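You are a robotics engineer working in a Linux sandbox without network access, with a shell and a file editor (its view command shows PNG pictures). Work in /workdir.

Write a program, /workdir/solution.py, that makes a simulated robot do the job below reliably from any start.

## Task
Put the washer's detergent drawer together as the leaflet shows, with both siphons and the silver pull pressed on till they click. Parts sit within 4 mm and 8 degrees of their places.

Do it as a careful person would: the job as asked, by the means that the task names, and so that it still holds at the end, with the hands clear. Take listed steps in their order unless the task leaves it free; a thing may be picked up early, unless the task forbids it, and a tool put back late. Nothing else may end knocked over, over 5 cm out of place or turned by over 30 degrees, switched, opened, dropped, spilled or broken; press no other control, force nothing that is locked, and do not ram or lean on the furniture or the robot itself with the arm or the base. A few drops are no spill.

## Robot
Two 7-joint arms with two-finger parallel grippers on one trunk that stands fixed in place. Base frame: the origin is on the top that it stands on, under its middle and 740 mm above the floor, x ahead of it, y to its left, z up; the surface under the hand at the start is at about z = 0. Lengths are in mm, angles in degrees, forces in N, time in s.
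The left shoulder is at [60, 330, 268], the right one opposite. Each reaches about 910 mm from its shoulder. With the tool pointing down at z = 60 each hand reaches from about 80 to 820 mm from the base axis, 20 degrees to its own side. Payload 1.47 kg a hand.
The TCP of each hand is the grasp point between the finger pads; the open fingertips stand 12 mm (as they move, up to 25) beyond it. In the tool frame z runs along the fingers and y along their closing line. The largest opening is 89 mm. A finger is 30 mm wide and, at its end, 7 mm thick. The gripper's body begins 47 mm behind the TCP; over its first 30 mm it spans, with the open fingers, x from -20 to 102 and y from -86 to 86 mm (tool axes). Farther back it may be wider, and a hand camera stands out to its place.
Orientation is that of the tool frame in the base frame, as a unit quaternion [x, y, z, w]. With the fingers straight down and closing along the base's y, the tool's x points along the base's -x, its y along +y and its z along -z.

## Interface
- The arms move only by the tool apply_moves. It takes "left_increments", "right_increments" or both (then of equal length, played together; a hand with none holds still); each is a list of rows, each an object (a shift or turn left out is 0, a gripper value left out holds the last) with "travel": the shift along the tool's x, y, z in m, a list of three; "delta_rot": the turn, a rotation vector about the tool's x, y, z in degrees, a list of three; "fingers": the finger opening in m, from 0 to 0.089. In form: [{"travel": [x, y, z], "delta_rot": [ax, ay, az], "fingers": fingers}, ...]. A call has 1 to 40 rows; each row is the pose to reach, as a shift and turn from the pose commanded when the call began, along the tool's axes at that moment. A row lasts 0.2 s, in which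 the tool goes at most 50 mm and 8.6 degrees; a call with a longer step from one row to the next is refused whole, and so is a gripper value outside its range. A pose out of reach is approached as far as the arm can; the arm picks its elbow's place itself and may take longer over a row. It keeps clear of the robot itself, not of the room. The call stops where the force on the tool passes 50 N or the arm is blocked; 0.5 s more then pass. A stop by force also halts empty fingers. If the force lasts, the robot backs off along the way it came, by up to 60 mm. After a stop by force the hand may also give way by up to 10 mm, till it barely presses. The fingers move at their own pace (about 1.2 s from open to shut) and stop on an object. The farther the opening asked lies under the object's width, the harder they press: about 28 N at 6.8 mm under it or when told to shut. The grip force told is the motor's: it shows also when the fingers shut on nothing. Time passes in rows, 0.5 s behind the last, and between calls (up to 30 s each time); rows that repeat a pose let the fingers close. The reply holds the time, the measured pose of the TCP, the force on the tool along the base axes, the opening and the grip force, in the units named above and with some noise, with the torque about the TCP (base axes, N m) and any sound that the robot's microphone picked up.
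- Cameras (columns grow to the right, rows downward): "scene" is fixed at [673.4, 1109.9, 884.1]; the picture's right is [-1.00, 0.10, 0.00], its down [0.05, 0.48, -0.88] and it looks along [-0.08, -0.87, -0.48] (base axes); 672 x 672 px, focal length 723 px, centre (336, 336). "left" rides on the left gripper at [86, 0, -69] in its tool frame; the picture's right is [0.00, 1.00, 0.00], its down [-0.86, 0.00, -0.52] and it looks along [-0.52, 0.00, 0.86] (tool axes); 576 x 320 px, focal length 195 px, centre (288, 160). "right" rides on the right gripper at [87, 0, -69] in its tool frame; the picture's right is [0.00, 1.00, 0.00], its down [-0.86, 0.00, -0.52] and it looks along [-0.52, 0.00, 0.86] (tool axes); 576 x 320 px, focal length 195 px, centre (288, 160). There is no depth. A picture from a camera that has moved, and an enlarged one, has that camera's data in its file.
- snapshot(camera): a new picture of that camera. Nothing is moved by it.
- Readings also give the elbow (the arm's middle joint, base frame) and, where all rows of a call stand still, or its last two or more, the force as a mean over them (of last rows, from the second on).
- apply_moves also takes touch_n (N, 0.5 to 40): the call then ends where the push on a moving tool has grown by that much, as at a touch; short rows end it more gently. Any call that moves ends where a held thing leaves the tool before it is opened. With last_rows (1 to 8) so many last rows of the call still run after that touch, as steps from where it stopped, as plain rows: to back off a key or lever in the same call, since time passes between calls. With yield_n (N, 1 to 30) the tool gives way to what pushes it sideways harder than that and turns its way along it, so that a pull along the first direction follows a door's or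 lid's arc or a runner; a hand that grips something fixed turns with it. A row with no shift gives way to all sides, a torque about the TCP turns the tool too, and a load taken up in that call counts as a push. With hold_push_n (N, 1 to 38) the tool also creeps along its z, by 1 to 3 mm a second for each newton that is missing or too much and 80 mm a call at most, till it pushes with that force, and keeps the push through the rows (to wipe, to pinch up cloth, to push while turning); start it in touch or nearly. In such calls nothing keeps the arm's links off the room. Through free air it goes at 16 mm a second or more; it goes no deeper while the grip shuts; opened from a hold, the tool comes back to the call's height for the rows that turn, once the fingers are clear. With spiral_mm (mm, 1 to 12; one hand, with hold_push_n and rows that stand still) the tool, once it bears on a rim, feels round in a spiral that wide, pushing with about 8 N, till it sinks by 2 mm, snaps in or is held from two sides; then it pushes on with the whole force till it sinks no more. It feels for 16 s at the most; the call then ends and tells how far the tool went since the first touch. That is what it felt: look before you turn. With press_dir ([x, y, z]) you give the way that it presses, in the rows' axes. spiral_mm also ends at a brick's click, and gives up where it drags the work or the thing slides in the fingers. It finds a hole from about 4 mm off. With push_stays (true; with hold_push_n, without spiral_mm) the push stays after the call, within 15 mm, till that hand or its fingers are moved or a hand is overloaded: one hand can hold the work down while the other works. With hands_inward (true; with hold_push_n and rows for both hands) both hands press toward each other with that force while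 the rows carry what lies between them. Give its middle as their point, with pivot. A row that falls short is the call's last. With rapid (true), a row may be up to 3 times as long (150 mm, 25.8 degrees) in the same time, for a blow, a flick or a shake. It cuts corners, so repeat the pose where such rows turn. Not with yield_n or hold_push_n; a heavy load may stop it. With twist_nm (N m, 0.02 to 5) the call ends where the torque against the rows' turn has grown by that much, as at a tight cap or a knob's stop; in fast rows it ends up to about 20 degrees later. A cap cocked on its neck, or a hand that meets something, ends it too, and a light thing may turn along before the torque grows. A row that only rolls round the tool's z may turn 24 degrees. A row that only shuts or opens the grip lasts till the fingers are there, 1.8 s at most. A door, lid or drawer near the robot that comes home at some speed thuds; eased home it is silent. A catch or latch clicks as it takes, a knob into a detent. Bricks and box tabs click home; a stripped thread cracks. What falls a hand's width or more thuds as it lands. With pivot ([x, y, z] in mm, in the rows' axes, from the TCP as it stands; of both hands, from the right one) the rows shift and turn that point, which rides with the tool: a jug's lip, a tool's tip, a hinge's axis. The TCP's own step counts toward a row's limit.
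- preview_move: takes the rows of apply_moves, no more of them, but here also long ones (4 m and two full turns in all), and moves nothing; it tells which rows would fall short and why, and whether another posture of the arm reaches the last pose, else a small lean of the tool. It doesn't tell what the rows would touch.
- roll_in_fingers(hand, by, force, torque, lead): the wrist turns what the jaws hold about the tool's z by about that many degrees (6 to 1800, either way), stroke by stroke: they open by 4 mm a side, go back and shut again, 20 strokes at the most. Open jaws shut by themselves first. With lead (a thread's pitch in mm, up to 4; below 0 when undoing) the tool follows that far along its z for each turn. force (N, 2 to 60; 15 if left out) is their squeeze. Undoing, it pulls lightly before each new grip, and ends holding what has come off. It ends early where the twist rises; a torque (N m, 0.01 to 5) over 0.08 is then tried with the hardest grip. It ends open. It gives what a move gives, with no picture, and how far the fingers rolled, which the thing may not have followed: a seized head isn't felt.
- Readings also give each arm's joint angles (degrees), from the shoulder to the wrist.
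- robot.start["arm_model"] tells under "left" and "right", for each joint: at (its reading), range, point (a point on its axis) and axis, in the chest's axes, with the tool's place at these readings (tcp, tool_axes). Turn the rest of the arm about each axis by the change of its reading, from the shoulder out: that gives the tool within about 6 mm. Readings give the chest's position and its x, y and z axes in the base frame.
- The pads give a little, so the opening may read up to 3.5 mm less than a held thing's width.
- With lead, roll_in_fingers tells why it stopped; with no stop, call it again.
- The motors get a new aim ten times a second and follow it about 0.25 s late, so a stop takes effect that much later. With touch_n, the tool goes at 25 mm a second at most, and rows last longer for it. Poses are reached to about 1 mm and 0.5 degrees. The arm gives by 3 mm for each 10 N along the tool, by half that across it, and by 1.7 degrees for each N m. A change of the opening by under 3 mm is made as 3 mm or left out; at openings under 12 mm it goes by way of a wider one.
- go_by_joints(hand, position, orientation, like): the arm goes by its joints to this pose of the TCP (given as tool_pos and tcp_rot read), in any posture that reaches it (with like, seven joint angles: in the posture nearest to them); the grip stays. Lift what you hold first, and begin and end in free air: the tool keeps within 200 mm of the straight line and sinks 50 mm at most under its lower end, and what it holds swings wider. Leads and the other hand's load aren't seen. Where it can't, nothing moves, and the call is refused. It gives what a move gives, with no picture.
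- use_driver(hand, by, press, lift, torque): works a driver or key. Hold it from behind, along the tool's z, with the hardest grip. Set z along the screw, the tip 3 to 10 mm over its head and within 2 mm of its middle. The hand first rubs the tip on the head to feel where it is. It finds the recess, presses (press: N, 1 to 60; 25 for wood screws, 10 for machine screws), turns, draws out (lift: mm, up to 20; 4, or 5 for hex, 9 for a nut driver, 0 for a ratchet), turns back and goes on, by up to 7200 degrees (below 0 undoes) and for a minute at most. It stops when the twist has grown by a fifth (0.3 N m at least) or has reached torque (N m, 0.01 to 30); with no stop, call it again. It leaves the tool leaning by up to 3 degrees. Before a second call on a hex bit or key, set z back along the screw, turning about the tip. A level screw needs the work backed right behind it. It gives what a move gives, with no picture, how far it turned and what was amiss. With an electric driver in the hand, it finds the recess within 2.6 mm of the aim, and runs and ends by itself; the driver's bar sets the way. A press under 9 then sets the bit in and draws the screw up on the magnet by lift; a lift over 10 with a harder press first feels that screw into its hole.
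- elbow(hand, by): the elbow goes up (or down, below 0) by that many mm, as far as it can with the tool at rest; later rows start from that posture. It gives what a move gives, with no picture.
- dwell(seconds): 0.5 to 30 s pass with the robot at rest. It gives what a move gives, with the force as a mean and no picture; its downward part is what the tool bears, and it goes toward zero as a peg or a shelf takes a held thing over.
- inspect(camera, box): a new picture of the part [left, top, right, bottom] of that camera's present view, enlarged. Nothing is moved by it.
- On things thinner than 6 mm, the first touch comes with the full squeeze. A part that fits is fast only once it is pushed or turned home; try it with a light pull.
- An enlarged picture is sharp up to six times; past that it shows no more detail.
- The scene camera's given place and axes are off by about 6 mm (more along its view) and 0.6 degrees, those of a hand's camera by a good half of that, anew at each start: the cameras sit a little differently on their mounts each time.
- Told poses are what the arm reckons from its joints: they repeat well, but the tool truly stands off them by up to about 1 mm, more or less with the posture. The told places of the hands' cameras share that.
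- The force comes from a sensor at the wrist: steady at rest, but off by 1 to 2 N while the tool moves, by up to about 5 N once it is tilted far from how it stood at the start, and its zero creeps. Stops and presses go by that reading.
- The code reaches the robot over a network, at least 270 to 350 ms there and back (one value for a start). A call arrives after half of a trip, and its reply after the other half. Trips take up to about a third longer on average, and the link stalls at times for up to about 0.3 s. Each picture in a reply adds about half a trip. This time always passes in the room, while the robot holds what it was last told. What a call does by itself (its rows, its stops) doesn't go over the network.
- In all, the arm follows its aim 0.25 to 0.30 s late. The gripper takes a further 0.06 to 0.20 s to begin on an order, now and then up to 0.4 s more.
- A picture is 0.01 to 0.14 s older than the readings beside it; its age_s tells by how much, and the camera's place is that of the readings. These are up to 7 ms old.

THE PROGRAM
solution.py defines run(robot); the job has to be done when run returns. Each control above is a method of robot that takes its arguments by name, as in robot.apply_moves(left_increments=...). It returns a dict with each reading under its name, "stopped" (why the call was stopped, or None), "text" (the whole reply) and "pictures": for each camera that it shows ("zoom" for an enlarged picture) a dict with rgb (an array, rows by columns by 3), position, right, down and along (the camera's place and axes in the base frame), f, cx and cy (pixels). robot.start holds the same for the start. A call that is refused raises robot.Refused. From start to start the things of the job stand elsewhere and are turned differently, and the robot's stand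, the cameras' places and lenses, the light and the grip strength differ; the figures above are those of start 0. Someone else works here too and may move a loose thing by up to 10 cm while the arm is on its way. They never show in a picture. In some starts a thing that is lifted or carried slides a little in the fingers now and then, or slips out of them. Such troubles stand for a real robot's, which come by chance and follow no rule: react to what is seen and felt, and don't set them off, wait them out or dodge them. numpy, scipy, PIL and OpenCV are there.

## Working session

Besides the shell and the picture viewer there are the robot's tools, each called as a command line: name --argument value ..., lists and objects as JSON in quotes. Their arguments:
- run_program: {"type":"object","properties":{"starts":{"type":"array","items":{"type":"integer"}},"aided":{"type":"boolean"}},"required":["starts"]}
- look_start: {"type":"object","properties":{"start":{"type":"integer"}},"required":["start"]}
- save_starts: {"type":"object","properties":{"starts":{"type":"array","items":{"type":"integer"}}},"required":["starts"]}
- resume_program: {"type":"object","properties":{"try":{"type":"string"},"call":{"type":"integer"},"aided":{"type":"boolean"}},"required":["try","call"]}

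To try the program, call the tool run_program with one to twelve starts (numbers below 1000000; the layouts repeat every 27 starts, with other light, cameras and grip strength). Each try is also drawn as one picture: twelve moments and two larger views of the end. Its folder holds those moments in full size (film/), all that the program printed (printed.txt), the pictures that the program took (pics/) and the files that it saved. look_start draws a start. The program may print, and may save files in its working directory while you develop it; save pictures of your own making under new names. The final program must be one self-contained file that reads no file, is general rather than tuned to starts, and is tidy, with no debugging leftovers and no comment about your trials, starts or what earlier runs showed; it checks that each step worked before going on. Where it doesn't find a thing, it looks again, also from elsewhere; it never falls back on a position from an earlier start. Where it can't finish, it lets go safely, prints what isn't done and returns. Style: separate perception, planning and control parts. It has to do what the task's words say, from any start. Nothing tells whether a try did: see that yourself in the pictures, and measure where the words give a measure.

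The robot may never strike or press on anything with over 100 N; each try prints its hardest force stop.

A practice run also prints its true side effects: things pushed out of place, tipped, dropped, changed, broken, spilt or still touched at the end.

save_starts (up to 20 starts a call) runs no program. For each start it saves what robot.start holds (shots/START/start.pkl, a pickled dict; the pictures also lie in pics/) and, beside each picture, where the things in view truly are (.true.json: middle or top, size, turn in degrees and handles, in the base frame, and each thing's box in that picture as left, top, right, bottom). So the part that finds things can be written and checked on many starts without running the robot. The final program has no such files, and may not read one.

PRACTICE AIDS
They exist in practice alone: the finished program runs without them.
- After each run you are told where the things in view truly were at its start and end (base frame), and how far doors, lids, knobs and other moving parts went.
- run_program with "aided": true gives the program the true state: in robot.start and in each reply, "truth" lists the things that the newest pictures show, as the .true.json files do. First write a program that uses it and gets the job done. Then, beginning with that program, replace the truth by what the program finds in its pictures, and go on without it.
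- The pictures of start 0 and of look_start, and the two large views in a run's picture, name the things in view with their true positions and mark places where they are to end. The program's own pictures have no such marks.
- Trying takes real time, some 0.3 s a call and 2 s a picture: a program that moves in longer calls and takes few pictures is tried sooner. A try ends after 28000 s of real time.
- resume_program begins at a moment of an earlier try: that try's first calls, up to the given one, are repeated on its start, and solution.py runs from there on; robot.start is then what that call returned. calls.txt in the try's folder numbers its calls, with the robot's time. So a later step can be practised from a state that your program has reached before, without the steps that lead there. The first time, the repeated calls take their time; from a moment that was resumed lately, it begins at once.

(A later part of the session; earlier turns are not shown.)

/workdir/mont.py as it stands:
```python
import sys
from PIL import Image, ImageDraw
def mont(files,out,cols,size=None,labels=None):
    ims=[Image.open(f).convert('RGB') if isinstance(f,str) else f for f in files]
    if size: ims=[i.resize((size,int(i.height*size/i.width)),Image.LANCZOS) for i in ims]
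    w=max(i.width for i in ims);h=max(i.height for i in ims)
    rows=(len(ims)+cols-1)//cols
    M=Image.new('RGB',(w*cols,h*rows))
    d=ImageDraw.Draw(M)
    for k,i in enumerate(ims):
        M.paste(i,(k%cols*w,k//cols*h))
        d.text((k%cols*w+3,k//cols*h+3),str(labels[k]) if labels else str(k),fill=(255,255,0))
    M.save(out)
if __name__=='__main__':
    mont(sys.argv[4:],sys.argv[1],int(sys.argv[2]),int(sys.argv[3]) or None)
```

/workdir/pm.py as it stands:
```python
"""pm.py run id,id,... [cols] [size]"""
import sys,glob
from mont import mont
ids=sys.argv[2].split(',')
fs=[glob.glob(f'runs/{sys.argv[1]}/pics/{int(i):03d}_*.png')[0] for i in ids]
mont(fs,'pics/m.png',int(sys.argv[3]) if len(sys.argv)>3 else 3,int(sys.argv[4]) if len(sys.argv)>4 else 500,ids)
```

View /workdir/pics/m.png

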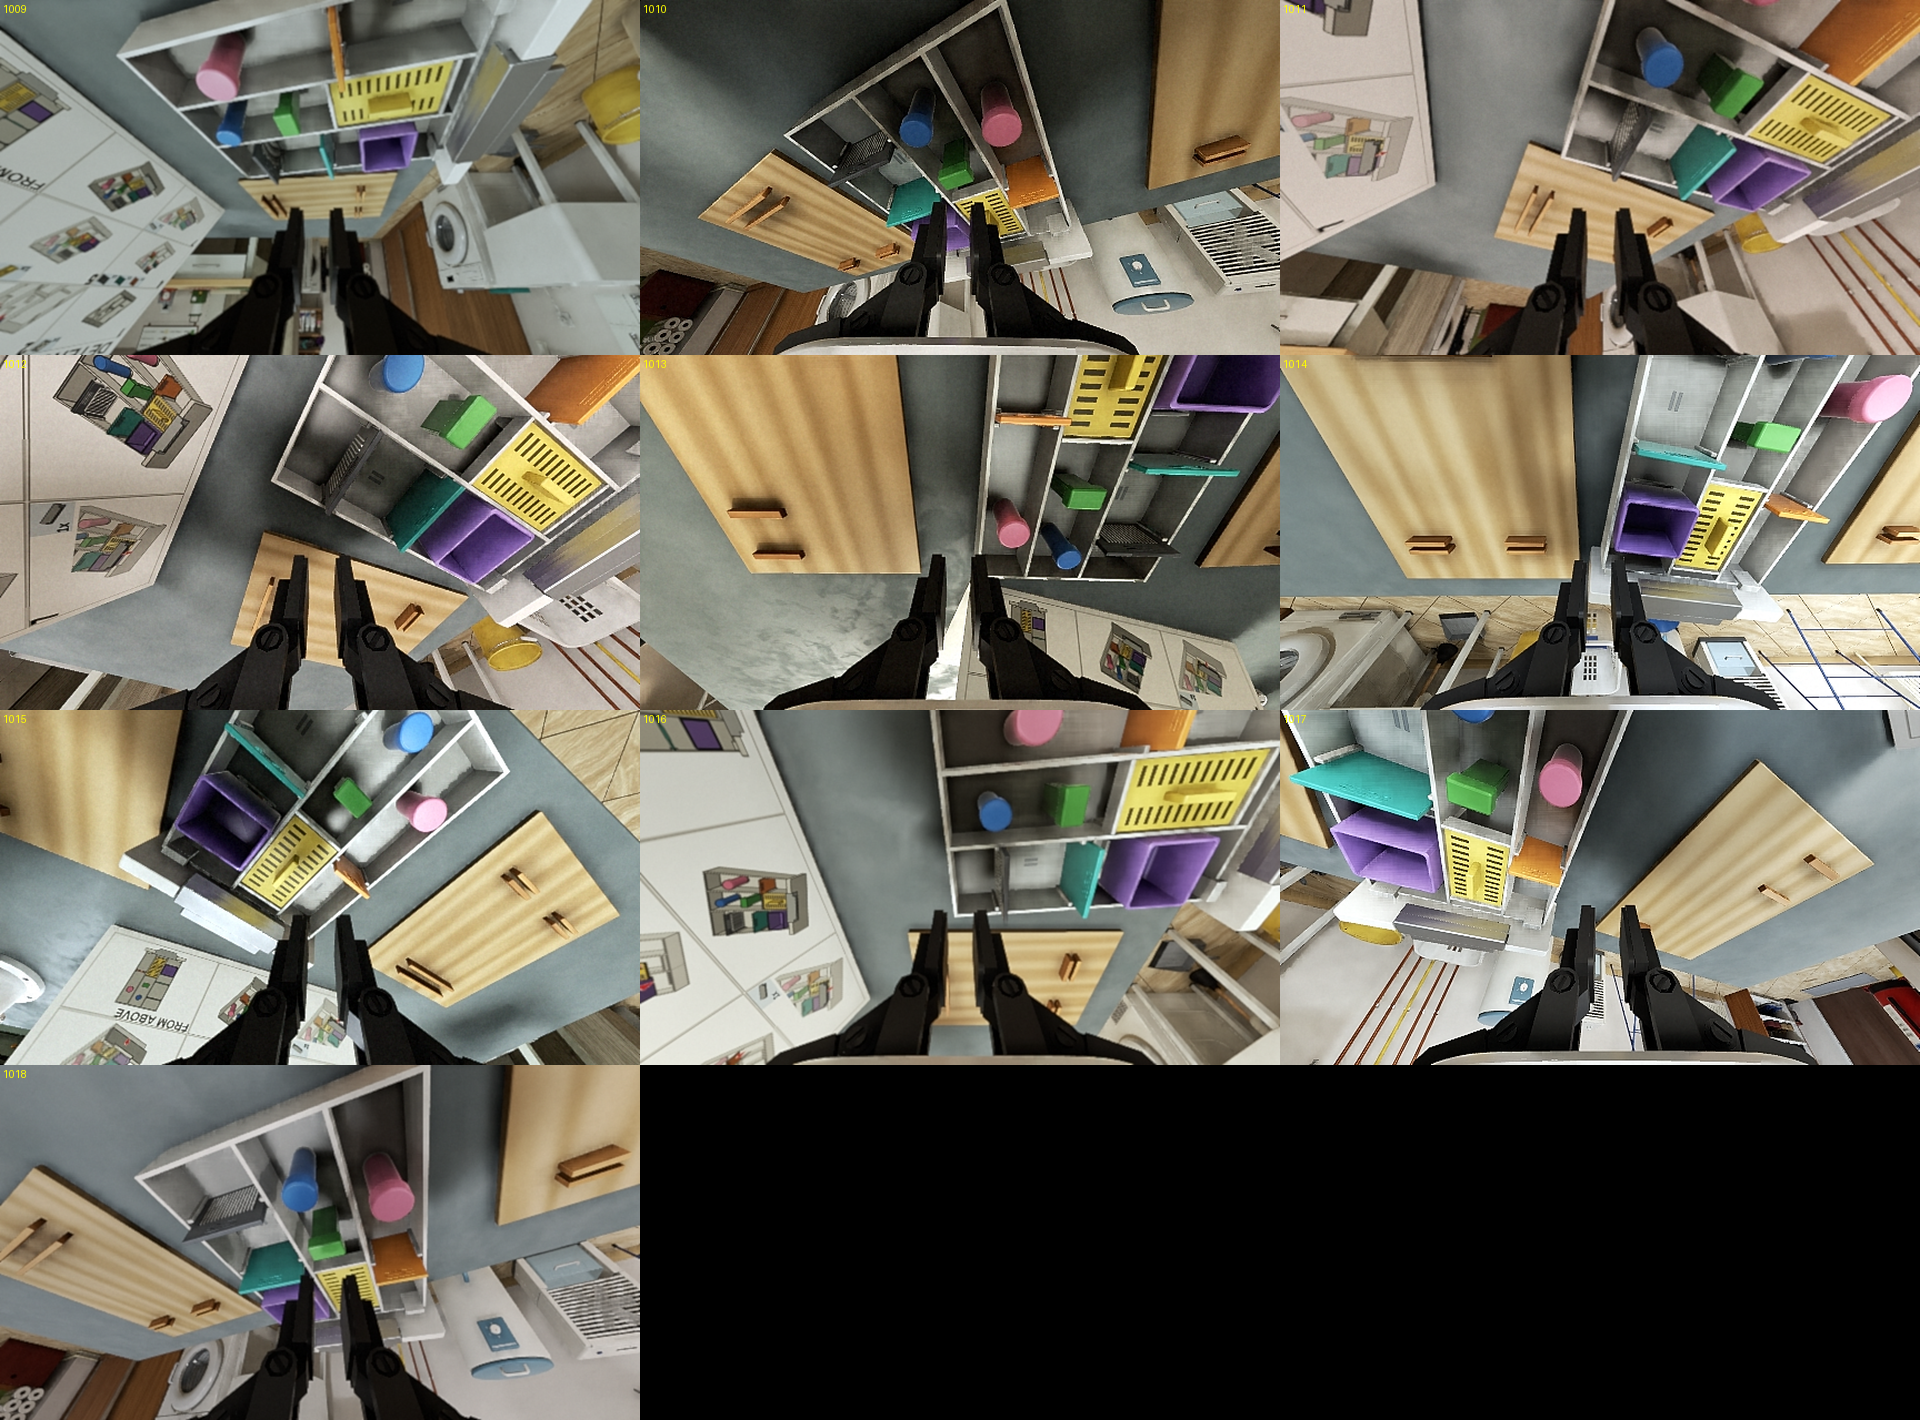

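```bash
cd /workdir && cp solution.py final_ctx11a.py && md5sum solution.py
```

```text
5e24cb0486951cea6949ca56a4b1002f  solution.py
```

run_program --starts '[1019,1020,1021,1022,1023,1024,1025,1026,1030,1031]'

```text
start 1019: the program ran to its end; ended at 1496 s after 784 calls; force stops 0; side effects: dd blue on the floor; picture: runs/031_start1019/film.png
truly, at the start (base frame, mm): detergent drawer shell middle [536.0, -267.0, 20.0], turned 92.0 degrees; teal flap middle [338.0, -315.0, 35.0], turned 6.0 degrees; dark sieve middle [239.0, -326.0, 35.0], turned 6.0 degrees; orange flap middle [738.0, -305.0, 35.0], turned 1.0 degrees; gel cup middle [734.0, -135.0, 32.0], turned 1.0 degrees; slotted cover middle [828.0, -127.0, 26.0], turned 108.0 degrees; release catch middle [698.0, -338.0, 32.0], turned -107.0 degrees; drawer front panel middle [269.0, -148.0, 43.0], turned 6.0 degrees; blue siphon middle [797.0, -187.0, 18.0], turned -152.0 degrees; pink siphon middle [728.0, -265.0, 20.0], turned 43.0 degrees; silver drawer pull middle [165.0, -248.0, 18.0], turned 52.0 degrees; detergent drawer leaflet middle [495.0, 102.0, 133.0], turned -19.0 degrees; insert board middle [786.0, -218.0, 11.0], turned 1.0 degrees; panel board middle [280.0, -246.0, 11.0], turned 6.0 degrees
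truly, at the end (base frame, mm): detergent drawer shell middle [536.0, -267.0, 20.0], turned 92.0 degrees; teal flap middle [338.0, -315.0, 35.0], turned 6.0 degrees; dark sieve middle [239.0, -326.0, 35.0], turned 6.0 degrees; orange flap middle [738.0, -305.0, 35.0], turned 1.0 degrees; gel cup middle [734.0, -135.0, 32.0], turned 1.0 degrees; slotted cover middle [828.0, -127.0, 26.0], turned 108.0 degrees; release catch middle [698.0, -338.0, 32.0], turned -107.0 degrees; drawer front panel middle [269.0, -148.0, 43.0], turned 6.0 degrees; blue siphon middle [599.0, -440.0, -730.0], turned -40.0 degrees; pink siphon middle [479.0, -208.0, 32.0], turned -75.0 degrees; silver drawer pull middle [165.0, -248.0, 18.0], turned 52.0 degrees; panel board middle [280.0, -246.0, 11.0], turned 6.0 degrees
The blue siphon: there is no place for it.
The blue siphon: there is no place for it.
The blue siphon: there is no place for it.
The blue siphon: there is no place for it.
The blue siphon: the swing was stopped (right hand): the held thing left the tool; the commanded pose is now the measured one.
The blue siphon: the blue siphon isn't to be seen.
The blue siphon: the blue siphon isn't to be seen.
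The blue siphon: the blue siphon isn't to be seen.
The blue siphon: the blue siphon isn't to be seen.
The blue siphon: the blue siphon isn't to be seen.
The blue siphon: the blue siphon isn't to be seen.
Stopped: the blue siphon won't go in.
Not fitted: blue siphon, release catch, orange flap, teal flap, dark sieve, slotted cover, gel cup, front panel, silver pull.

start 1020: the program ran to its end; ended at 1229 s after 617 calls; force stops 0; side effects: none; picture: runs/031_start1020/film.png
truly, at the start (base frame, mm): detergent drawer shell middle [538.0, 36.0, 20.0], turned 73.0 degrees; teal flap middle [618.0, -169.0, 35.0], turned 91.0 degrees; dark sieve middle [621.0, -269.0, 35.0], turned 91.0 degrees; orange flap middle [615.0, 245.0, 35.0], turned 90.0 degrees; gel cup middle [453.0, 205.0, 32.0], turned -175.0 degrees; slotted cover middle [408.0, 348.0, 22.0], turned 170.0 degrees; release catch middle [691.0, 211.0, 7.0], turned -117.0 degrees; drawer front panel middle [511.0, -300.0, 43.0], turned 58.0 degrees; blue siphon middle [437.0, 274.0, 18.0], turned 33.0 degrees; pink siphon middle [508.0, 342.0, 20.0], turned -102.0 degrees; silver drawer pull middle [660.0, -179.0, 19.0], turned -93.0 degrees; panel board middle [545.0, -220.0, 11.0], turned 91.0 degrees; detergent drawer leaflet middle [222.0, 76.0, 133.0], turned 93.0 degrees; insert board middle [530.0, 295.0, 11.0], turned 90.0 degrees
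truly, at the end (base frame, mm): detergent drawer shell middle [540.0, 38.0, 20.0], turned 72.0 degrees; teal flap middle [523.0, -9.0, 31.0], turned -107.0 degrees; dark sieve middle [458.0, 12.0, 31.0], turned 72.0 degrees; orange flap middle [582.0, 87.0, 31.0], turned 72.0 degrees; gel cup middle [579.0, -29.0, 28.0], turned -108.0 degrees; slotted cover middle [598.0, 29.0, 44.0], turned 72.0 degrees; release catch middle [519.0, 55.0, 28.0], turned -108.0 degrees; drawer front panel middle [653.0, 1.0, 36.0], turned 72.0 degrees; blue siphon middle [469.0, 71.0, 32.0], turned -127.0 degrees; pink siphon middle [506.0, 112.0, 32.0], turned 95.0 degrees; silver drawer pull middle [662.0, -2.0, 60.0], turned 72.0 degrees; insert board middle [530.0, 295.0, 11.0], turned 90.0 degrees
The drawer is put together.

start 1021: the program ran to its end; ended at 984 s after 514 calls; force stops 0; side effects: none; picture: runs/031_start1021/film.png
truly, at the start (base frame, mm): detergent drawer shell middle [535.0, 20.0, 20.0], turned 98.0 degrees; teal flap middle [622.0, -165.0, 35.0], turned 89.0 degrees; dark sieve middle [621.0, -265.0, 35.0], turned 89.0 degrees; orange flap middle [618.0, 239.0, 35.0], turned 89.0 degrees; gel cup middle [449.0, 242.0, 32.0], turned 89.0 degrees; slotted cover middle [573.0, 227.0, 19.0], turned 5.0 degrees; release catch middle [614.0, 309.0, 32.0], turned -1.0 degrees; drawer front panel middle [448.0, -213.0, 43.0], turned 89.0 degrees; blue siphon middle [516.0, 244.0, 18.0], turned 73.0 degrees; pink siphon middle [462.0, 303.0, 20.0], turned -122.0 degrees; silver drawer pull middle [554.0, -300.0, 19.0], turned -35.0 degrees; panel board middle [547.0, -214.0, 11.0], turned 89.0 degrees; detergent drawer leaflet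 middle [217.0, 23.0, 133.0], turned 100.0 degrees; insert board middle [534.0, 290.0, 11.0], turned 89.0 degrees
truly, at the end (base frame, mm): detergent drawer shell middle [537.0, 20.0, 20.0], turned 97.0 degrees; teal flap middle [542.0, -30.0, 31.0], turned 97.0 degrees; dark sieve middle [474.0, -38.0, 31.0], turned 97.0 degrees; orange flap middle [555.0, 82.0, 31.0], turned 97.0 degrees; gel cup middle [600.0, -21.0, 28.0], turned 97.0 degrees; slotted cover middle [594.0, 37.0, 44.0], turned 97.0 degrees; release catch middle [511.0, 26.0, 28.0], turned -83.0 degrees; drawer front panel middle [655.0, 34.0, 36.0], turned 97.0 degrees; blue siphon middle [459.0, 20.0, 32.0], turned 62.0 degrees; pink siphon middle [475.0, 73.0, 32.0], turned -173.0 degrees; silver drawer pull middle [665.0, 36.0, 60.0], turned 97.0 degrees; insert board middle [534.0, 290.0, 11.0], turned 89.0 degrees; detergent drawer leaflet middle [217.0, 23.0, 133.0], turned 100.0 degrees
The drawer is put together.

start 1022: the program ran to its end; ended at 1702 s after 856 calls; force stops 0; side effects: none; picture: runs/031_start1022/film.png
truly, at the start (base frame, mm): detergent drawer shell middle [515.0, -84.0, 20.0], turned 89.0 degrees; teal flap middle [604.0, -269.0, 35.0], turned 89.0 degrees; dark sieve middle [603.0, -369.0, 35.0], turned 89.0 degrees; orange flap middle [598.0, 130.0, 35.0], turned 89.0 degrees; gel cup middle [428.0, 134.0, 32.0], turned 89.0 degrees; slotted cover middle [441.0, 234.0, 27.0], turned 89.0 degrees; release catch middle [564.0, 192.0, 32.0], turned 70.0 degrees; drawer front panel middle [429.0, -317.0, 43.0], turned 89.0 degrees; blue siphon middle [538.0, 119.0, 18.0], turned -93.0 degrees; pink siphon middle [490.0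, 119.0, 20.0], turned 155.0 degrees; silver drawer pull middle [671.0, -335.0, 17.0], turned 142.0 degrees; detergent drawer leaflet middle [213.0, -15.0, 133.0], turned 80.0 degrees; insert board middle [515.0, 182.0, 11.0], turned 89.0 degrees
truly, at the end (base frame, mm): detergent drawer shell middle [516.0, -87.0, 20.0], turned 89.0 degrees; teal flap middle [513.0, -137.0, 31.0], turned 89.0 degrees; dark sieve middle [461.0, -140.0, 41.0], turned 78.0 degrees; orange flap middle [542.0, -28.0, 31.0], turned 89.0 degrees; gel cup middle [428.0, 134.0, 32.0], turned 89.0 degrees; slotted cover middle [441.0, 234.0, 27.0], turned 89.0 degrees; release catch middle [491.0, -77.0, 28.0], turned 88.0 degrees; drawer front panel middle [430.0, -317.0, 43.0], turned 89.0 degrees; blue siphon middle [439.0, -76.0, 32.0], turned 59.0 degrees; pink siphon middle [462.0, -26.0, 32.0], turned 68.0 degrees; silver drawer pull middle [672.0, -335.0, 17.0], turned 142.0 degrees; panel board middle [529.0, -318.0, 11.0], turned 89.0 degrees
The dark sieve: the swing was stopped (right hand): the held thing left the tool; the commanded pose is now the measured one.
The dark sieve: the dark sieve isn't to be seen.
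The dark sieve: the dark sieve isn't to be seen.
The dark sieve: the dark sieve isn't to be seen.
The dark sieve: the dark sieve isn't to be seen.
The dark sieve: the dark sieve isn't to be seen.
The dark sieve: it can't be taken hold of.
The dark sieve: the dark sieve isn't to be seen.
Stopped: the dark sieve won't go in.
Not fitted: dark sieve, slotted cover, gel cup, front panel, silver pull.

start 1023: the program ran to its end; ended at 1025 s after 538 calls; force stops 0; side effects: none; picture: runs/031_start1023/film.png
truly, at the start (base frame, mm): detergent drawer shell middle [540.0, -59.0, 20.0], turned 89.0 degrees; teal flap middle [618.0, -266.0, 35.0], turned 92.0 degrees; dark sieve middle [621.0, -366.0, 35.0], turned 92.0 degrees; orange flap middle [613.0, 140.0, 35.0], turned 90.0 degrees; gel cup middle [443.0, 139.0, 32.0], turned 90.0 degrees; slotted cover middle [452.0, 239.0, 27.0], turned 90.0 degrees; release catch middle [657.0, 155.0, 32.0], turned -90.0 degrees; drawer front panel middle [666.0, -259.0, 43.0], turned -94.0 degrees; blue siphon middle [564.0, 212.0, 18.0], turned 72.0 degrees; pink siphon middle [642.0, 237.0, 20.0], turned -60.0 degrees; silver drawer pull middle [540.0, -445.0, 10.0], turned 3.0 degrees; panel board middle [545.0, -319.0, 11.0], turned 92.0 degrees; detergent drawer leaflet middle [203.0, -21.0, 133.0], turned 77.0 degrees
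truly, at the end (base frame, mm): detergent drawer shell middle [541.0, -62.0, 20.0], turned 90.0 degrees; teal flap middle [538.0, -113.0, 31.0], turned 90.0 degrees; dark sieve middle [471.0, -112.0, 31.0], turned 90.0 degrees; orange flap middle [565.0, -3.0, 31.0], turned 90.0 degrees; gel cup middle [599.0, -113.0, 28.0], turned -90.0 degrees; slotted cover middle [599.0, -53.0, 44.0], turned 90.0 degrees; release catch middle [516.0, -52.0, 28.0], turned -91.0 degrees; drawer front panel middle [660.0, -64.0, 36.0], turned 90.0 degrees; blue siphon middle [463.0, -52.0, 32.0], turned 49.0 degrees; pink siphon middle [486.0, -2.0, 32.0], turned -100.0 degrees; silver drawer pull middle [669.0, -64.0, 60.0], turned 90.0 degrees; detergent drawer leaflet middle [203.0, -21.0, 133.0], turned 77.0 degrees; panel board middle [544.0, -319.0, 11.0], turned 92.0 degrees
The drawer is put together.

start 1024: the program ran to its end; ended at 1289 s after 626 calls; force stops 0; side effects: none; picture: runs/031_start1024/film.png
truly, at the start (base frame, mm): detergent drawer shell middle [559.0, 24.0, 20.0], turned 0.0 degrees; teal flap middle [605.0, -170.0, 35.0], turned 90.0 degrees; dark sieve middle [605.0, -270.0, 35.0], turned 90.0 degrees; orange flap middle [615.0, 245.0, 35.0], turned 90.0 degrees; gel cup middle [456.0, 266.0, 32.0], turned -64.0 degrees; slotted cover middle [455.0, 345.0, 27.0], turned 90.0 degrees; release catch middle [565.0, 249.0, 32.0], turned -30.0 degrees; drawer front panel middle [431.0, -220.0, 43.0], turned 90.0 degrees; blue siphon middle [559.0, 316.0, 18.0], turned -29.0 degrees; pink siphon middle [668.0, 204.0, 17.0], turned -71.0 degrees; silver drawer pull middle [648.0, -299.0, 19.0], turned 99.0 degrees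; panel board middle [530.0, -220.0, 11.0], turned 90.0 degrees; detergent drawer leaflet middle [207.0, -40.0, 133.0], turned 76.0 degrees; insert board middle [530.0, 295.0, 11.0], turned 90.0 degrees
truly, at the end (base frame, mm): detergent drawer shell middle [562.0, 26.0, 20.0], turned 0.0 degrees; teal flap middle [512.0, 28.0, 31.0], turned 180.0 degrees; dark sieve middle [512.0, 96.0, 31.0], turned 180.0 degrees; orange flap middle [622.0, 1.0, 31.0], turned 180.0 degrees; gel cup middle [512.0, -33.0, 28.0], turned 180.0 degrees; slotted cover middle [573.0, -31.0, 44.0], turned 180.0 degrees; release catch middle [573.0, 51.0, 28.0], turned 180.0 degrees; drawer front panel middle [563.0, -93.0, 36.0], turned 0.0 degrees; blue siphon middle [573.0, 104.0, 32.0], turned 89.0 degrees; pink siphon middle [622.0, 81.0, 32.0], turned 118.0 degrees; silver drawer pull middle [563.0, -103.0, 60.0], turned 0.0 degrees; detergent drawer leaflet middle [207.0, -40.0, 133.0], turned 76.0 degrees; panel board middle [529.0, -220.0, 11.0], turned 90.0 degrees
The drawer is put together.

start 1025: the program ran to its end; ended at 956 s after 508 calls; force stops 0; side effects: none; picture: runs/031_start1025/film.png
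truly, at the start (base frame, mm): detergent drawer shell middle [568.0, 41.0, 20.0], turned -75.0 degrees; teal flap middle [615.0, -156.0, 35.0], turned 88.0 degrees; dark sieve middle [612.0, -256.0, 35.0], turned 88.0 degrees; orange flap middle [618.0, 236.0, 35.0], turned 90.0 degrees; gel cup middle [486.0, 227.0, 32.0], turned 23.0 degrees; slotted cover middle [494.0, 343.0, 26.0], turned -134.0 degrees; release catch middle [582.0, 269.0, 32.0], turned 167.0 degrees; drawer front panel middle [476.0, -203.0, 43.0], turned 73.0 degrees; blue siphon middle [670.0, 202.0, 14.0], turned 75.0 degrees; pink siphon middle [652.0, 293.0, 20.0], turned 37.0 degrees; silver drawer pull middle [657.0, -280.0, 19.0], turned 104.0 degrees; panel board middle [538.0, -204.0, 11.0], turned 88.0 degrees; detergent drawer leaflet middle [222.0, -6.0, 133.0], turned 106.0 degrees
truly, at the end (base frame, mm): detergent drawer shell middle [573.0, 39.0, 20.0], turned -75.0 degrees; teal flap middle [562.0, 88.0, 31.0], turned 105.0 degrees; dark sieve middle [628.0, 106.0, 31.0], turned 105.0 degrees; orange flap middle [565.0, -26.0, 31.0], turned 105.0 degrees; gel cup middle [504.0, 72.0, 28.0], turned -75.0 degrees; slotted cover middle [520.0, 14.0, 44.0], turned 105.0 degrees; release catch middle [600.0, 35.0, 28.0], turned 105.0 degrees; drawer front panel middle [458.0, 7.0, 36.0], turned -75.0 degrees; blue siphon middle [651.0, 49.0, 32.0], turned 105.0 degrees; pink siphon middle [642.0, -5.0, 32.0], turned 86.0 degrees; silver drawer pull middle [449.0, 5.0, 60.0], turned -75.0 degrees
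The drawer is put together.

start 1026: the program ran to its end; ended at 1036 s after 538 calls; force stops 0; side effects: none; picture: runs/031_start1026/film.png
truly, at the start (base frame, mm): detergent drawer shell middle [566.0, 53.0, 20.0], turned -104.0 degrees; teal flap middle [616.0, -166.0, 35.0], turned 86.0 degrees; dark sieve middle [608.0, -266.0, 35.0], turned 86.0 degrees; orange flap middle [615.0, 245.0, 35.0], turned 90.0 degrees; gel cup middle [528.0, 301.0, 32.0], turned 2.0 degrees; slotted cover middle [406.0, 353.0, 22.0], turned 49.0 degrees; release catch middle [535.0, 230.0, 32.0], turned -110.0 degrees; drawer front panel middle [439.0, -204.0, 43.0], turned 86.0 degrees; blue siphon middle [577.0, 240.0, 18.0], turned -152.0 degrees; pink siphon middle [614.0, 350.0, 20.0], turned 79.0 degrees; silver drawer pull middle [667.0, -334.0, 17.0], turned 139.0 degrees; detergent drawer leaflet middle [230.0, -41.0, 133.0], turned 102.0 degrees; insert board middle [530.0, 295.0, 11.0], turned 90.0 degrees; panel board middle [537.0, -211.0, 11.0], turned 86.0 degrees
truly, at the end (base frame, mm): detergent drawer shell middle [573.0, 54.0, 20.0], turned -104.0 degrees; teal flap middle [587.0, 102.0, 31.0], turned -104.0 degrees; dark sieve middle [654.0, 86.0, 31.0], turned 77.0 degrees; orange flap middle [535.0, 2.0, 31.0], turned 76.0 degrees; gel cup middle [530.0, 117.0, 28.0], turned -104.0 degrees; slotted cover middle [515.0, 58.0, 44.0], turned 76.0 degrees; release catch middle [595.0, 38.0, 28.0], turned -104.0 degrees; drawer front panel middle [458.0, 83.0, 36.0], turned -104.0 degrees; blue siphon middle [647.0, 25.0, 32.0], turned 50.0 degrees; pink siphon middle [612.0, -18.0, 32.0], turned 76.0 degrees; silver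 drawer pull middle [449.0, 86.0, 60.0], turned -104.0 degrees
The drawer is put together.

start 1030: the program ran to its end; ended at 973 s after 522 calls; force stops 0; side effects: none; picture: runs/031_start1030/film.png
truly, at the start (base frame, mm): detergent drawer shell middle [561.0, 139.0, 20.0], turned 101.0 degrees; teal flap middle [605.0, -70.0, 35.0], turned 90.0 degrees; dark sieve middle [605.0, -170.0, 35.0], turned 90.0 degrees; orange flap middle [615.0, 345.0, 35.0], turned 90.0 degrees; gel cup middle [445.0, 345.0, 32.0], turned 90.0 degrees; slotted cover middle [530.0, 350.0, 19.0], turned -96.0 degrees; release catch middle [583.0, 409.0, 32.0], turned 90.0 degrees; drawer front panel middle [451.0, -179.0, 43.0], turned 75.0 degrees; blue siphon middle [698.0, 484.0, 10.0], turned -159.0 degrees; pink siphon middle [512.0, 426.0, 20.0], turned 169.0 degrees; silver drawer pull middle [534.0, -193.0, 19.0], turned 111.0 degrees; panel board middle [530.0, -120.0, 11.0], turned 90.0 degrees; detergent drawer leaflet middle [218.0, 50.0, 133.0], turned 98.0 degrees; insert board middle [530.0, 395.0, 11.0], turned 90.0 degrees
truly, at the end (base frame, mm): detergent drawer shell middle [564.0, 138.0, 20.0], turned 102.0 degrees; teal flap middle [572.0, 89.0, 31.0], turned 101.0 degrees; dark sieve middle [505.0, 75.0, 31.0], turned 102.0 degrees; orange flap middle [576.0, 202.0, 31.0], turned 102.0 degrees; gel cup middle [630.0, 101.0, 28.0], turned -78.0 degrees; slotted cover middle [618.0, 160.0, 44.0], turned -78.0 degrees; release catch middle [537.0, 143.0, 28.0], turned -79.0 degrees; drawer front panel middle [680.0, 163.0, 36.0], turned 102.0 degrees; blue siphon middle [485.0, 132.0, 32.0], turned -47.0 degrees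; pink siphon middle [498.0, 186.0, 32.0], turned -73.0 degrees; silver drawer pull middle [689.0, 165.0, 60.0], turned 102.0 degrees; insert board middle [530.0, 395.0, 11.0], turned 90.0 degrees; detergent drawer leaflet middle [219.0, 50.0, 133.0], turned 98.0 degrees
The drawer is put together.

start 1031: the program ran to its end; ended at 1029 s after 585 calls; force stops 0; side effects: none; picture: runs/031_start1031/film.png
truly, at the start (base frame, mm): detergent drawer shell middle [559.0, -57.0, 20.0], turned -85.0 degrees; teal flap middle [606.0, -248.0, 35.0], turned 93.0 degrees; dark sieve middle [612.0, -348.0, 35.0], turned 93.0 degrees; orange flap middle [615.0, 145.0, 35.0], turned 90.0 degrees; gel cup middle [445.0, 145.0, 32.0], turned 90.0 degrees; slotted cover middle [575.0, 216.0, 19.0], turned -91.0 degrees; release catch middle [572.0, 120.0, 32.0], turned -93.0 degrees; drawer front panel middle [435.0, -308.0, 43.0], turned 93.0 degrees; blue siphon middle [662.0, 204.0, 16.0], turned -79.0 degrees; pink siphon middle [691.0, 166.0, 12.0], turned 9.0 degrees; silver drawer pull middle [510.0, -281.0, 19.0], turned -22.0 degrees; panel board middle [534.0, -303.0, 11.0], turned 93.0 degrees; detergent drawer leaflet middle [210.0, -3.0, 133.0], turned 84.0 degrees
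truly, at the end (base frame, mm): detergent drawer shell middle [562.0, -58.0, 20.0], turned -85.0 degrees; teal flap middle [560.0, -8.0, 31.0], turned 95.0 degrees; dark sieve middle [628.0, -3.0, 31.0], turned 95.0 degrees; orange flap middle [543.0, -120.0, 31.0], turned 95.0 degrees; gel cup middle [500.0, -14.0, 28.0], turned 95.0 degrees; slotted cover middle [506.0, -73.0, 44.0], turned -85.0 degrees; release catch middle [588.0, -66.0, 28.0], turned -85.0 degrees; drawer front panel middle [444.0, -67.0, 36.0], turned -85.0 degrees; blue siphon middle [641.0, -62.0, 32.0], turned 69.0 degrees; pink siphon middle [622.0, -113.0, 32.0], turned -13.0 degrees; silver drawer pull middle [434.0, -68.0, 60.0], turned -85.0 degrees
The front panel: it doesn't find its way in.
The drawer is put together.
```

```bash
cd /workdir && md5sum solution.py && diff -rq src src_ctx11a; cat runs/031_start1019/printed.txt; sed -n '100,330p' runs/031_start1019/calls.txt | awk '{printf "%s:%s:%s ", $1,$2,substr($4,1,5)}'; echo; ls runs/031_start1019/pics | grep png | awk -F_ '$1<=400' | tr '\n' ' '
```

```text
5e24cb0486951cea6949ca56a4b1002f  solution.py
The blue siphon: there is no place for it.
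The blue siphon: there is no place for it.
The blue siphon: there is no place for it.
The blue siphon: there is no place for it.
The blue siphon: the swing was stopped (right hand): the held thing left the tool; the commanded pose is now the measured one.
The blue siphon: the blue siphon isn't to be seen.
The blue siphon: the blue siphon isn't to be seen.
The blue siphon: the blue siphon isn't to be seen.
The blue siphon: the blue siphon isn't to be seen.
The blue siphon: the blue siphon isn't to be seen.
The blue siphon: the blue siphon isn't to be seen.
Stopped: the blue siphon won't go in.
Not fitted: blue siphon, release catch, orange flap, teal flap, dark sieve, slotted cover, gel cup, front panel, silver pull.
100:237.8:apply 101:239.7:apply 102:240.0:inspe 103:240.6:inspe 104:242.9:apply 105:244.8:apply 106:248.1:apply 107:252.2:apply 108:253.6:apply 109:255.7:apply 110:257.2:apply 111:259.0:go_by 112:261.4:go_by 113:263.3:apply 114:266.3:apply 115:266.6:inspe 116:268.7:apply 117:270.7:apply 118:274.1:apply 119:275.6:apply 120:277.1:apply 121:278.5:apply 122:280.0:apply 123:282.0:apply 124:282.3:inspe 125:283.1:inspe 126:286.5:go_by 127:288.1:apply 128:288.4:inspe 129:292.2:go_by 130:295.6:go_by 131:295.9:inspe 132:299.1:go_by 133:299.5:inspe 134:301.3:snaps 135:301.8:snaps 136:334.6:go_by 137:336.1:apply 138:338.9:apply 139:339.3:inspe 140:342.4:apply 141:344.2:apply 142:346.3:apply 143:346.6:inspe 144:352.5:apply 145:354.3:go_by 146:355.8:go_by 147:357.3:go_by 148:359.4:go_by 149:360.7:go_by 150:361.1:inspe 151:362.7:go_by 152:364.2:go_by 153:366.4:go_by 154:368.0:go_by 155:368.3:inspe 156:370.1:go_by 157:372.2:go_by 158:373.5:go_by 159:374.5:apply 160:374.9:inspe 161:377.7:snaps 162:378.2:snaps 163:378.7:inspe 164:384.2:go_by 165:385.8:go_by 166:387.2:go_by 167:387.6:inspe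 168:389.9:go_by 169:391.5:go_by 170:392.9:go_by 171:394.4:go_by 172:394.7:inspe 173:396.6:go_by 174:398.0:go_by 175:399.4:go_by 176:399.8:inspe 177:402.6:snaps 178:403.1:snaps 179:403.6:inspe 180:409.4:go_by 181:410.8:go_by 182:412.1:go_by 183:412.5:inspe 184:414.9:go_by 185:416.3:go_by 186:417.7:go_by 187:419.3:go_by 188:419.6:inspe 189:421.6:go_by 190:422.9:go_by 191:425.1:go_by 192:425.4:inspe 193:428.2:snaps 194:428.7:snaps 195:429.2:inspe 196:431.8:go_by 197:433.1:go_by 198:434.4:go_by 199:434.8:inspe 200:437.1:go_by 201:438.4:go_by 202:439.9:go_by 203:441.4:go_by 204:441.7:inspe 205:443.6:go_by 206:445.2:go_by 207:447.0:apply 208:449.2:go_by 209:450.8:apply 210:451.2:inspe 211:453.4:go_by 212:453.8:inspe 213:455.6:go_by 214:455.9:inspe 215:460.0:snaps 216:461.9:go_by 217:462.3:snaps 218:465.1:go_by 219:465.5:snaps 220:469.1:go_by 221:469.4:inspe 222:472.8:go_by 223:473.2:inspe 224:476.1:go_by 225:477.4:apply 226:477.7:inspe 227:481.6:snaps 228:483.9:go_by 229:484.2:snaps 230:486.0:go_by 231:486.4:snaps 232:489.1:go_by 233:489.5:snaps 234:491.7:go_by 235:494.3:go_by 236:494.8:snaps 237:497.6:go_by 238:497.9:snaps 239:499.9:go_by 240:500.2:snaps 241:501.7:go_by 242:502.0:snaps 243:504.8:go_by 244:505.2:snaps 245:508.9:go_by 246:509.9:apply 247:510.3:snaps 248:514.9:go_by 249:515.2:inspe 250:517.6:go_by 251:517.9:inspe 252:519.8:go_by 253:520.1:inspe 254:523.8:snaps 255:525.8:go_by 256:526.1:snaps 257:529.1:go_by 258:529.5:snaps 259:531.4:go_by 260:531.8:snaps 261:534.9:go_by 262:535.2:snaps 263:537.5:go_by 264:538.0:snaps 265:542.1:go_by 266:542.5:snaps 267:545.8:go_by 268:547.4:go_by 269:547.8:snaps 270:551.3:go_by 271:551.7:snaps 272:554.6:go_by 273:554.9:snaps 274:559.4:go_by 275:561.6:go_by 276:562.0:snaps 277:565.2:go_by 278:565.5:snaps 279:568.4:go_by 280:568.7:snaps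 281:571.0:go_by 282:573.2:go_by 283:573.6:snaps 284:576.6:go_by 285:577.0:snaps 286:579.5:go_by 287:579.9:snaps 288:587.4:go_by 289:588.6:apply 290:588.9:inspe 291:591.3:go_by 292:591.6:inspe 293:594.3:go_by 294:594.6:inspe 295:598.7:snaps 296:600.9:go_by 297:602.1:apply 298:602.5:inspe 299:605.3:go_by 300:605.7:inspe 301:608.1:go_by 302:608.5:inspe 303:612.5:snaps 304:614.3:go_by 305:614.7:snaps 306:616.5:go_by 307:617.6:apply 308:617.9:snaps 309:622.0:go_by 310:624.0:apply 311:624.5:inspe 312:627.3:go_by 313:627.7:inspe 314:630.1:go_by 315:630.4:inspe 316:634.4:snaps 317:636.2:go_by 318:636.5:snaps 319:638.3:go_by 320:638.7:snaps 321:642.9:go_by 322:643.2:snaps 323:645.8:go_by 324:646.1:snaps 325:648.5:go_by 326:648.8:snaps 327:651.6:go_by 328:651.9:snaps 329:655.7:go_by 330:657.9:go_by 
000_left.png 000_right.png 000_scene.png 011_left.png 013_left.png 016_left.png 020_right.png 022_right.png 025_right.png 029_right.png 033_right.png 036_right.png 040_right.png 042_right.png 046_right.png 049_right.png 051_right.png 054_right.png 056_right.png 064_left.png 068_left.png 070_left.png 073_left.png 081_zoom.png 083_zoom.png 086_zoom.png 087_right.png 088_left.png 091_zoom.png 094_zoom.png 096_zoom.png 097_right.png 098_left.png 100_zoom.png 103_zoom.png 105_zoom.png 106_right.png 107_left.png 112_zoom.png 117_zoom.png 122_zoom.png 123_zoom.png 127_zoom.png 128_zoom.png 141_zoom.png 151_zoom.png 152_zoom.png 156_zoom.png 159_zoom.png 162_zoom.png 163_right.png 164_left.png 169_zoom.png 173_zoom.png 181_zoom.png 186_zoom.png 192_zoom.png 193_right.png 194_left.png 195_zoom.png 199_zoom.png 205_zoom.png 209_zoom.png 210_right.png 211_left.png 212_zoom.png 216_zoom.png 222_zoom.png 226_zoom.png 227_right.png 228_left.png 229_zoom.png 233_zoom.png 239_zoom.png 245_zoom.png 247_zoom.png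 249_zoom.png 250_right.png 253_right.png 255_right.png 257_zoom.png 259_zoom.png 262_zoom.png 263_right.png 265_right.png 267_right.png 270_right.png 273_right.png 275_right.png 277_right.png 279_right.png 281_right.png 284_right.png 287_zoom.png 289_zoom.png 291_zoom.png 292_right.png 294_right.png 296_right.png 298_right.png 300_right.png 302_right.png 305_right.png 308_right.png 310_right.png 312_right.png 315_left.png 317_left.png 319_left.png 323_right.png 325_right.png 327_right.png 330_zoom.png 332_zoom.png 334_zoom.png 335_right.png 339_zoom.png 341_zoom.png 343_zoom.png 344_right.png 346_right.png 349_right.png 352_zoom.png 354_zoom.png 356_zoom.png 357_right.png 360_right.png 362_right.png 364_right.png 366_right.png 368_right.png 370_right.png 374_right.png 378_right.png 380_right.png 382_zoom.png 384_zoom.png 386_zoom.png 387_right.png 389_right.png 391_right.png 394_right.png 399_right.png 
```

View /workdir/runs/031_start1019/film.png

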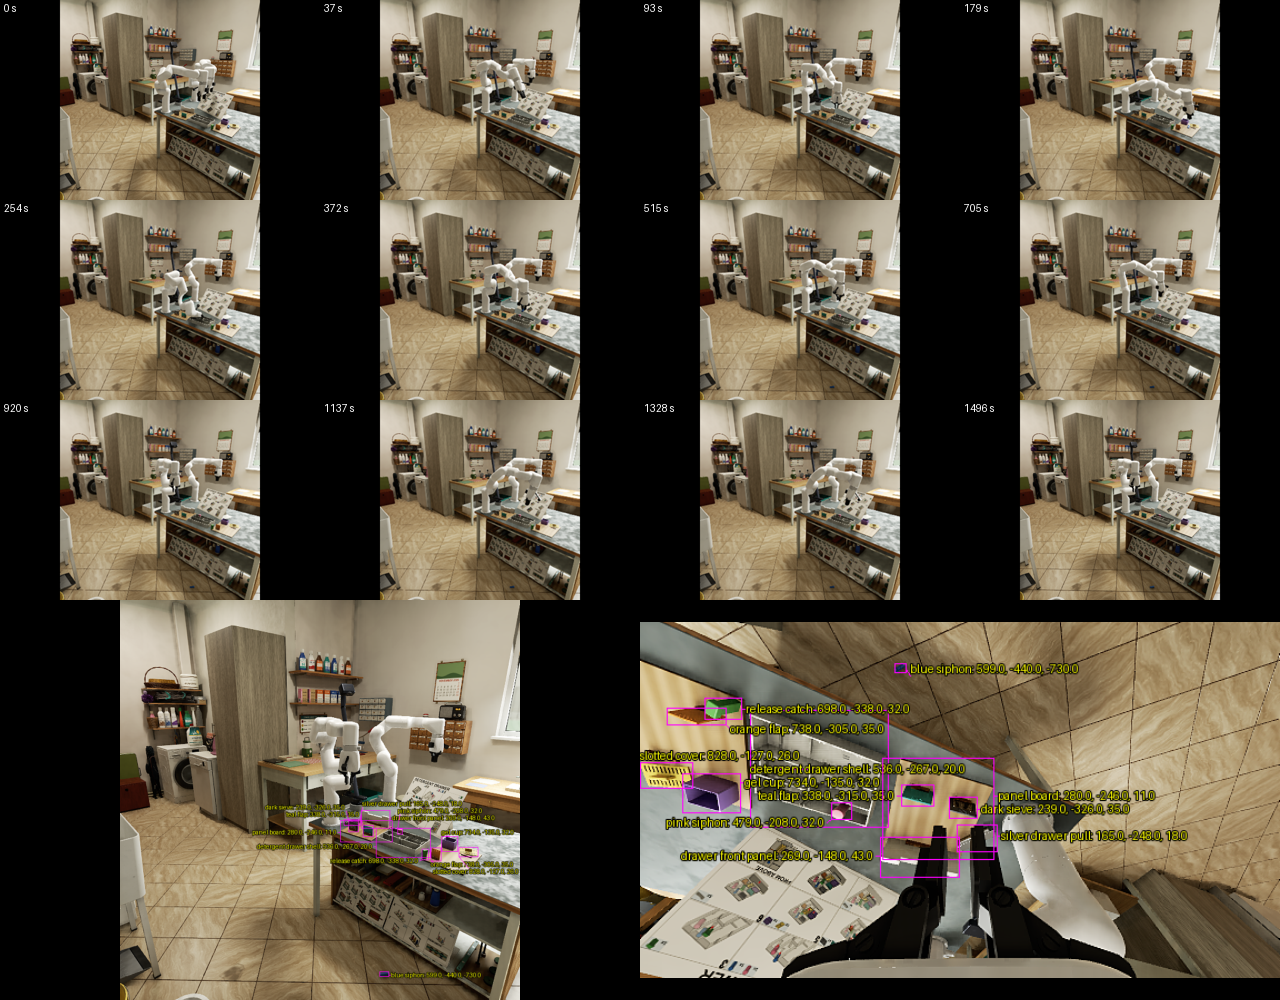

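```bash
cd /workdir && python pm.py 031_start1019 156,159,162,163,169,173,181,195,212,229,233,239 4 480; ls runs | grep -E "start(20|47|74|101|128|155)$"
```

```text
012_start20
013_start20
017_start20
018_start20
021_start47
022_start47
023_start101
023_start47
023_start74
024_start47
024_start74
025_start128
025_start47
```

View /workdir/pics/m.png

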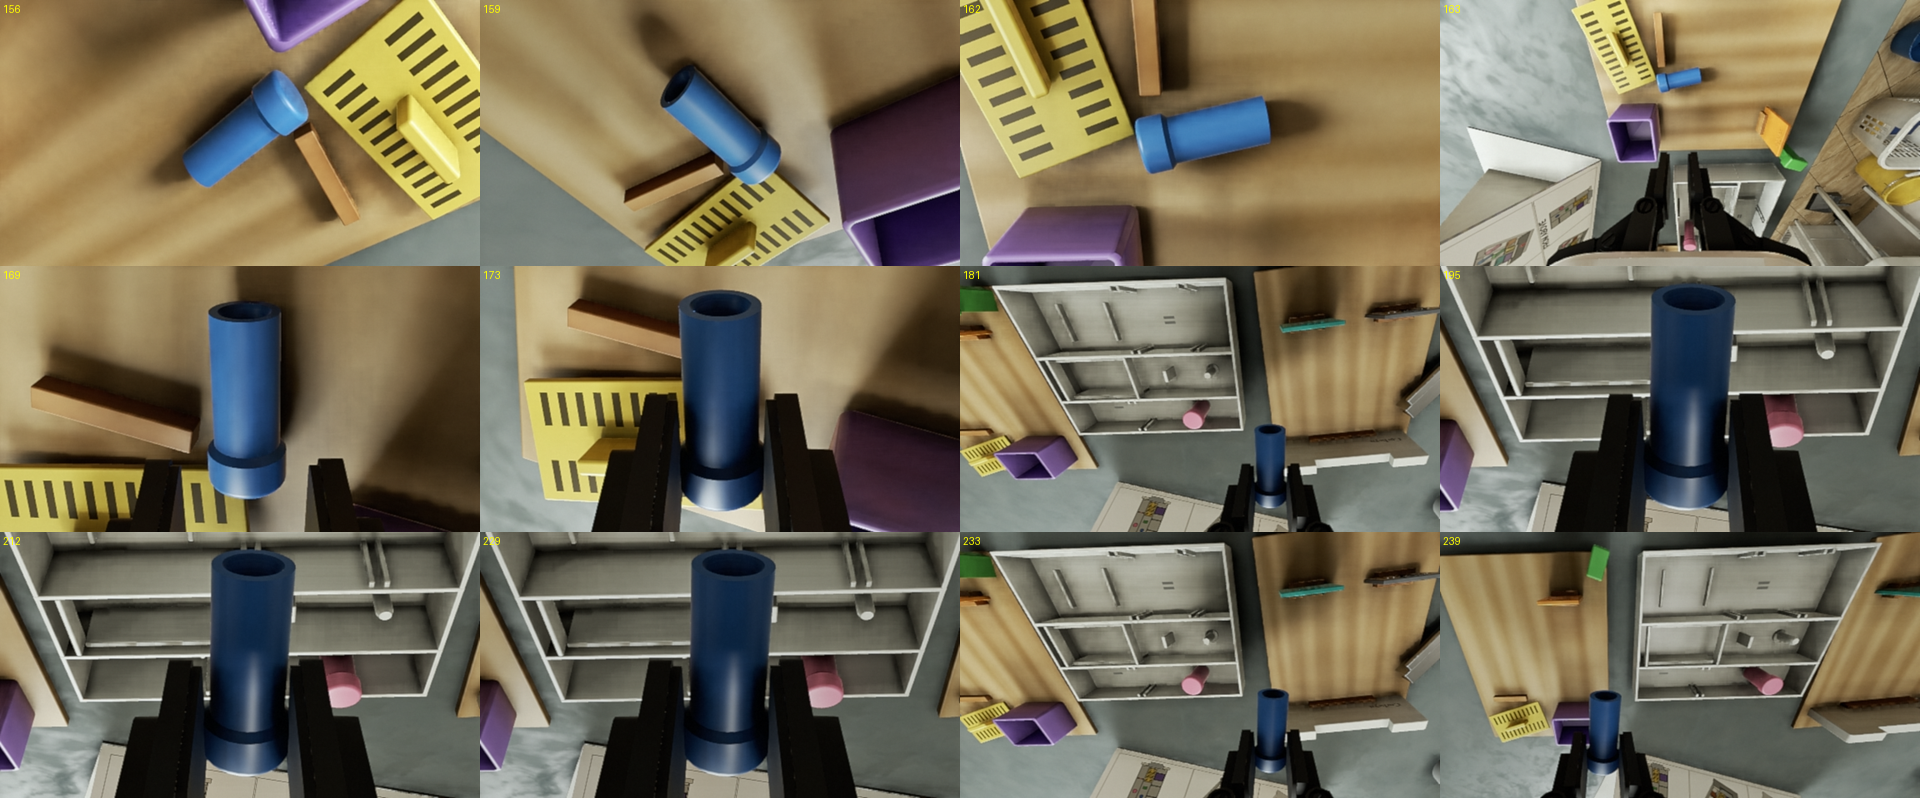

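```bash
cd /workdir && export OMP_NUM_THREADS=1 OPENBLAS_NUM_THREADS=1 && python build.py dev catch
```

```text
2628 lines
```

run_program --starts '[1019]' --aided true

```text
start 1019: the program ran to its end; ended at 588 s after 240 calls; force stops 0; side effects: none; picture: runs/032_start1019/film.png
truly, at the start (base frame, mm): detergent drawer shell middle [536.0, -267.0, 20.0], turned 92.0 degrees; teal flap middle [338.0, -315.0, 35.0], turned 6.0 degrees; dark sieve middle [239.0, -326.0, 35.0], turned 6.0 degrees; orange flap middle [738.0, -305.0, 35.0], turned 1.0 degrees; gel cup middle [734.0, -135.0, 32.0], turned 1.0 degrees; slotted cover middle [828.0, -127.0, 26.0], turned 108.0 degrees; release catch middle [698.0, -338.0, 32.0], turned -107.0 degrees; drawer front panel middle [269.0, -148.0, 43.0], turned 6.0 degrees; blue siphon middle [797.0, -187.0, 18.0], turned -152.0 degrees; pink siphon middle [728.0, -265.0, 20.0], turned 43.0 degrees; silver drawer pull middle [165.0, -248.0, 18.0], turned 52.0 degrees; detergent drawer leaflet middle [495.0, 102.0, 133.0], turned -19.0 degrees; insert board middle [786.0, -218.0, 11.0], turned 1.0 degrees; panel board middle [280.0, -246.0, 11.0], turned 6.0 degrees
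truly, at the end (base frame, mm): detergent drawer shell middle [538.0, -267.0, 20.0], turned 92.0 degrees; teal flap middle [338.0, -315.0, 35.0], turned 6.0 degrees; dark sieve middle [239.0, -326.0, 35.0], turned 6.0 degrees; orange flap middle [738.0, -305.0, 35.0], turned 1.0 degrees; gel cup middle [734.0, -135.0, 32.0], turned 1.0 degrees; slotted cover middle [828.0, -127.0, 26.0], turned 108.0 degrees; release catch middle [698.0, -338.0, 32.0], turned -107.0 degrees; drawer front panel middle [269.0, -148.0, 43.0], turned 6.0 degrees; blue siphon middle [460.0, -259.0, 32.0], turned -130.0 degrees; pink siphon middle [481.0, -208.0, 32.0], turned -63.0 degrees; silver drawer pull middle [165.0, -248.0, 18.0], turned 52.0 degrees; panel board middle [280.0, -246.0, 11.0], turned 6.0 degrees
[239] Stopped: dev stop.
[240] Not fitted: release catch, orange flap, teal flap, dark sieve, slotted cover, gel cup, front panel, silver pull.
[240] TRUE worst 501.8 mm silver pull, 89 deg; off: ['release catch', 'orange flap', 'teal flap', 'dark sieve', 'slotted cover', 'gel cup', 'front panel', 'silver pull'] real 611s
```

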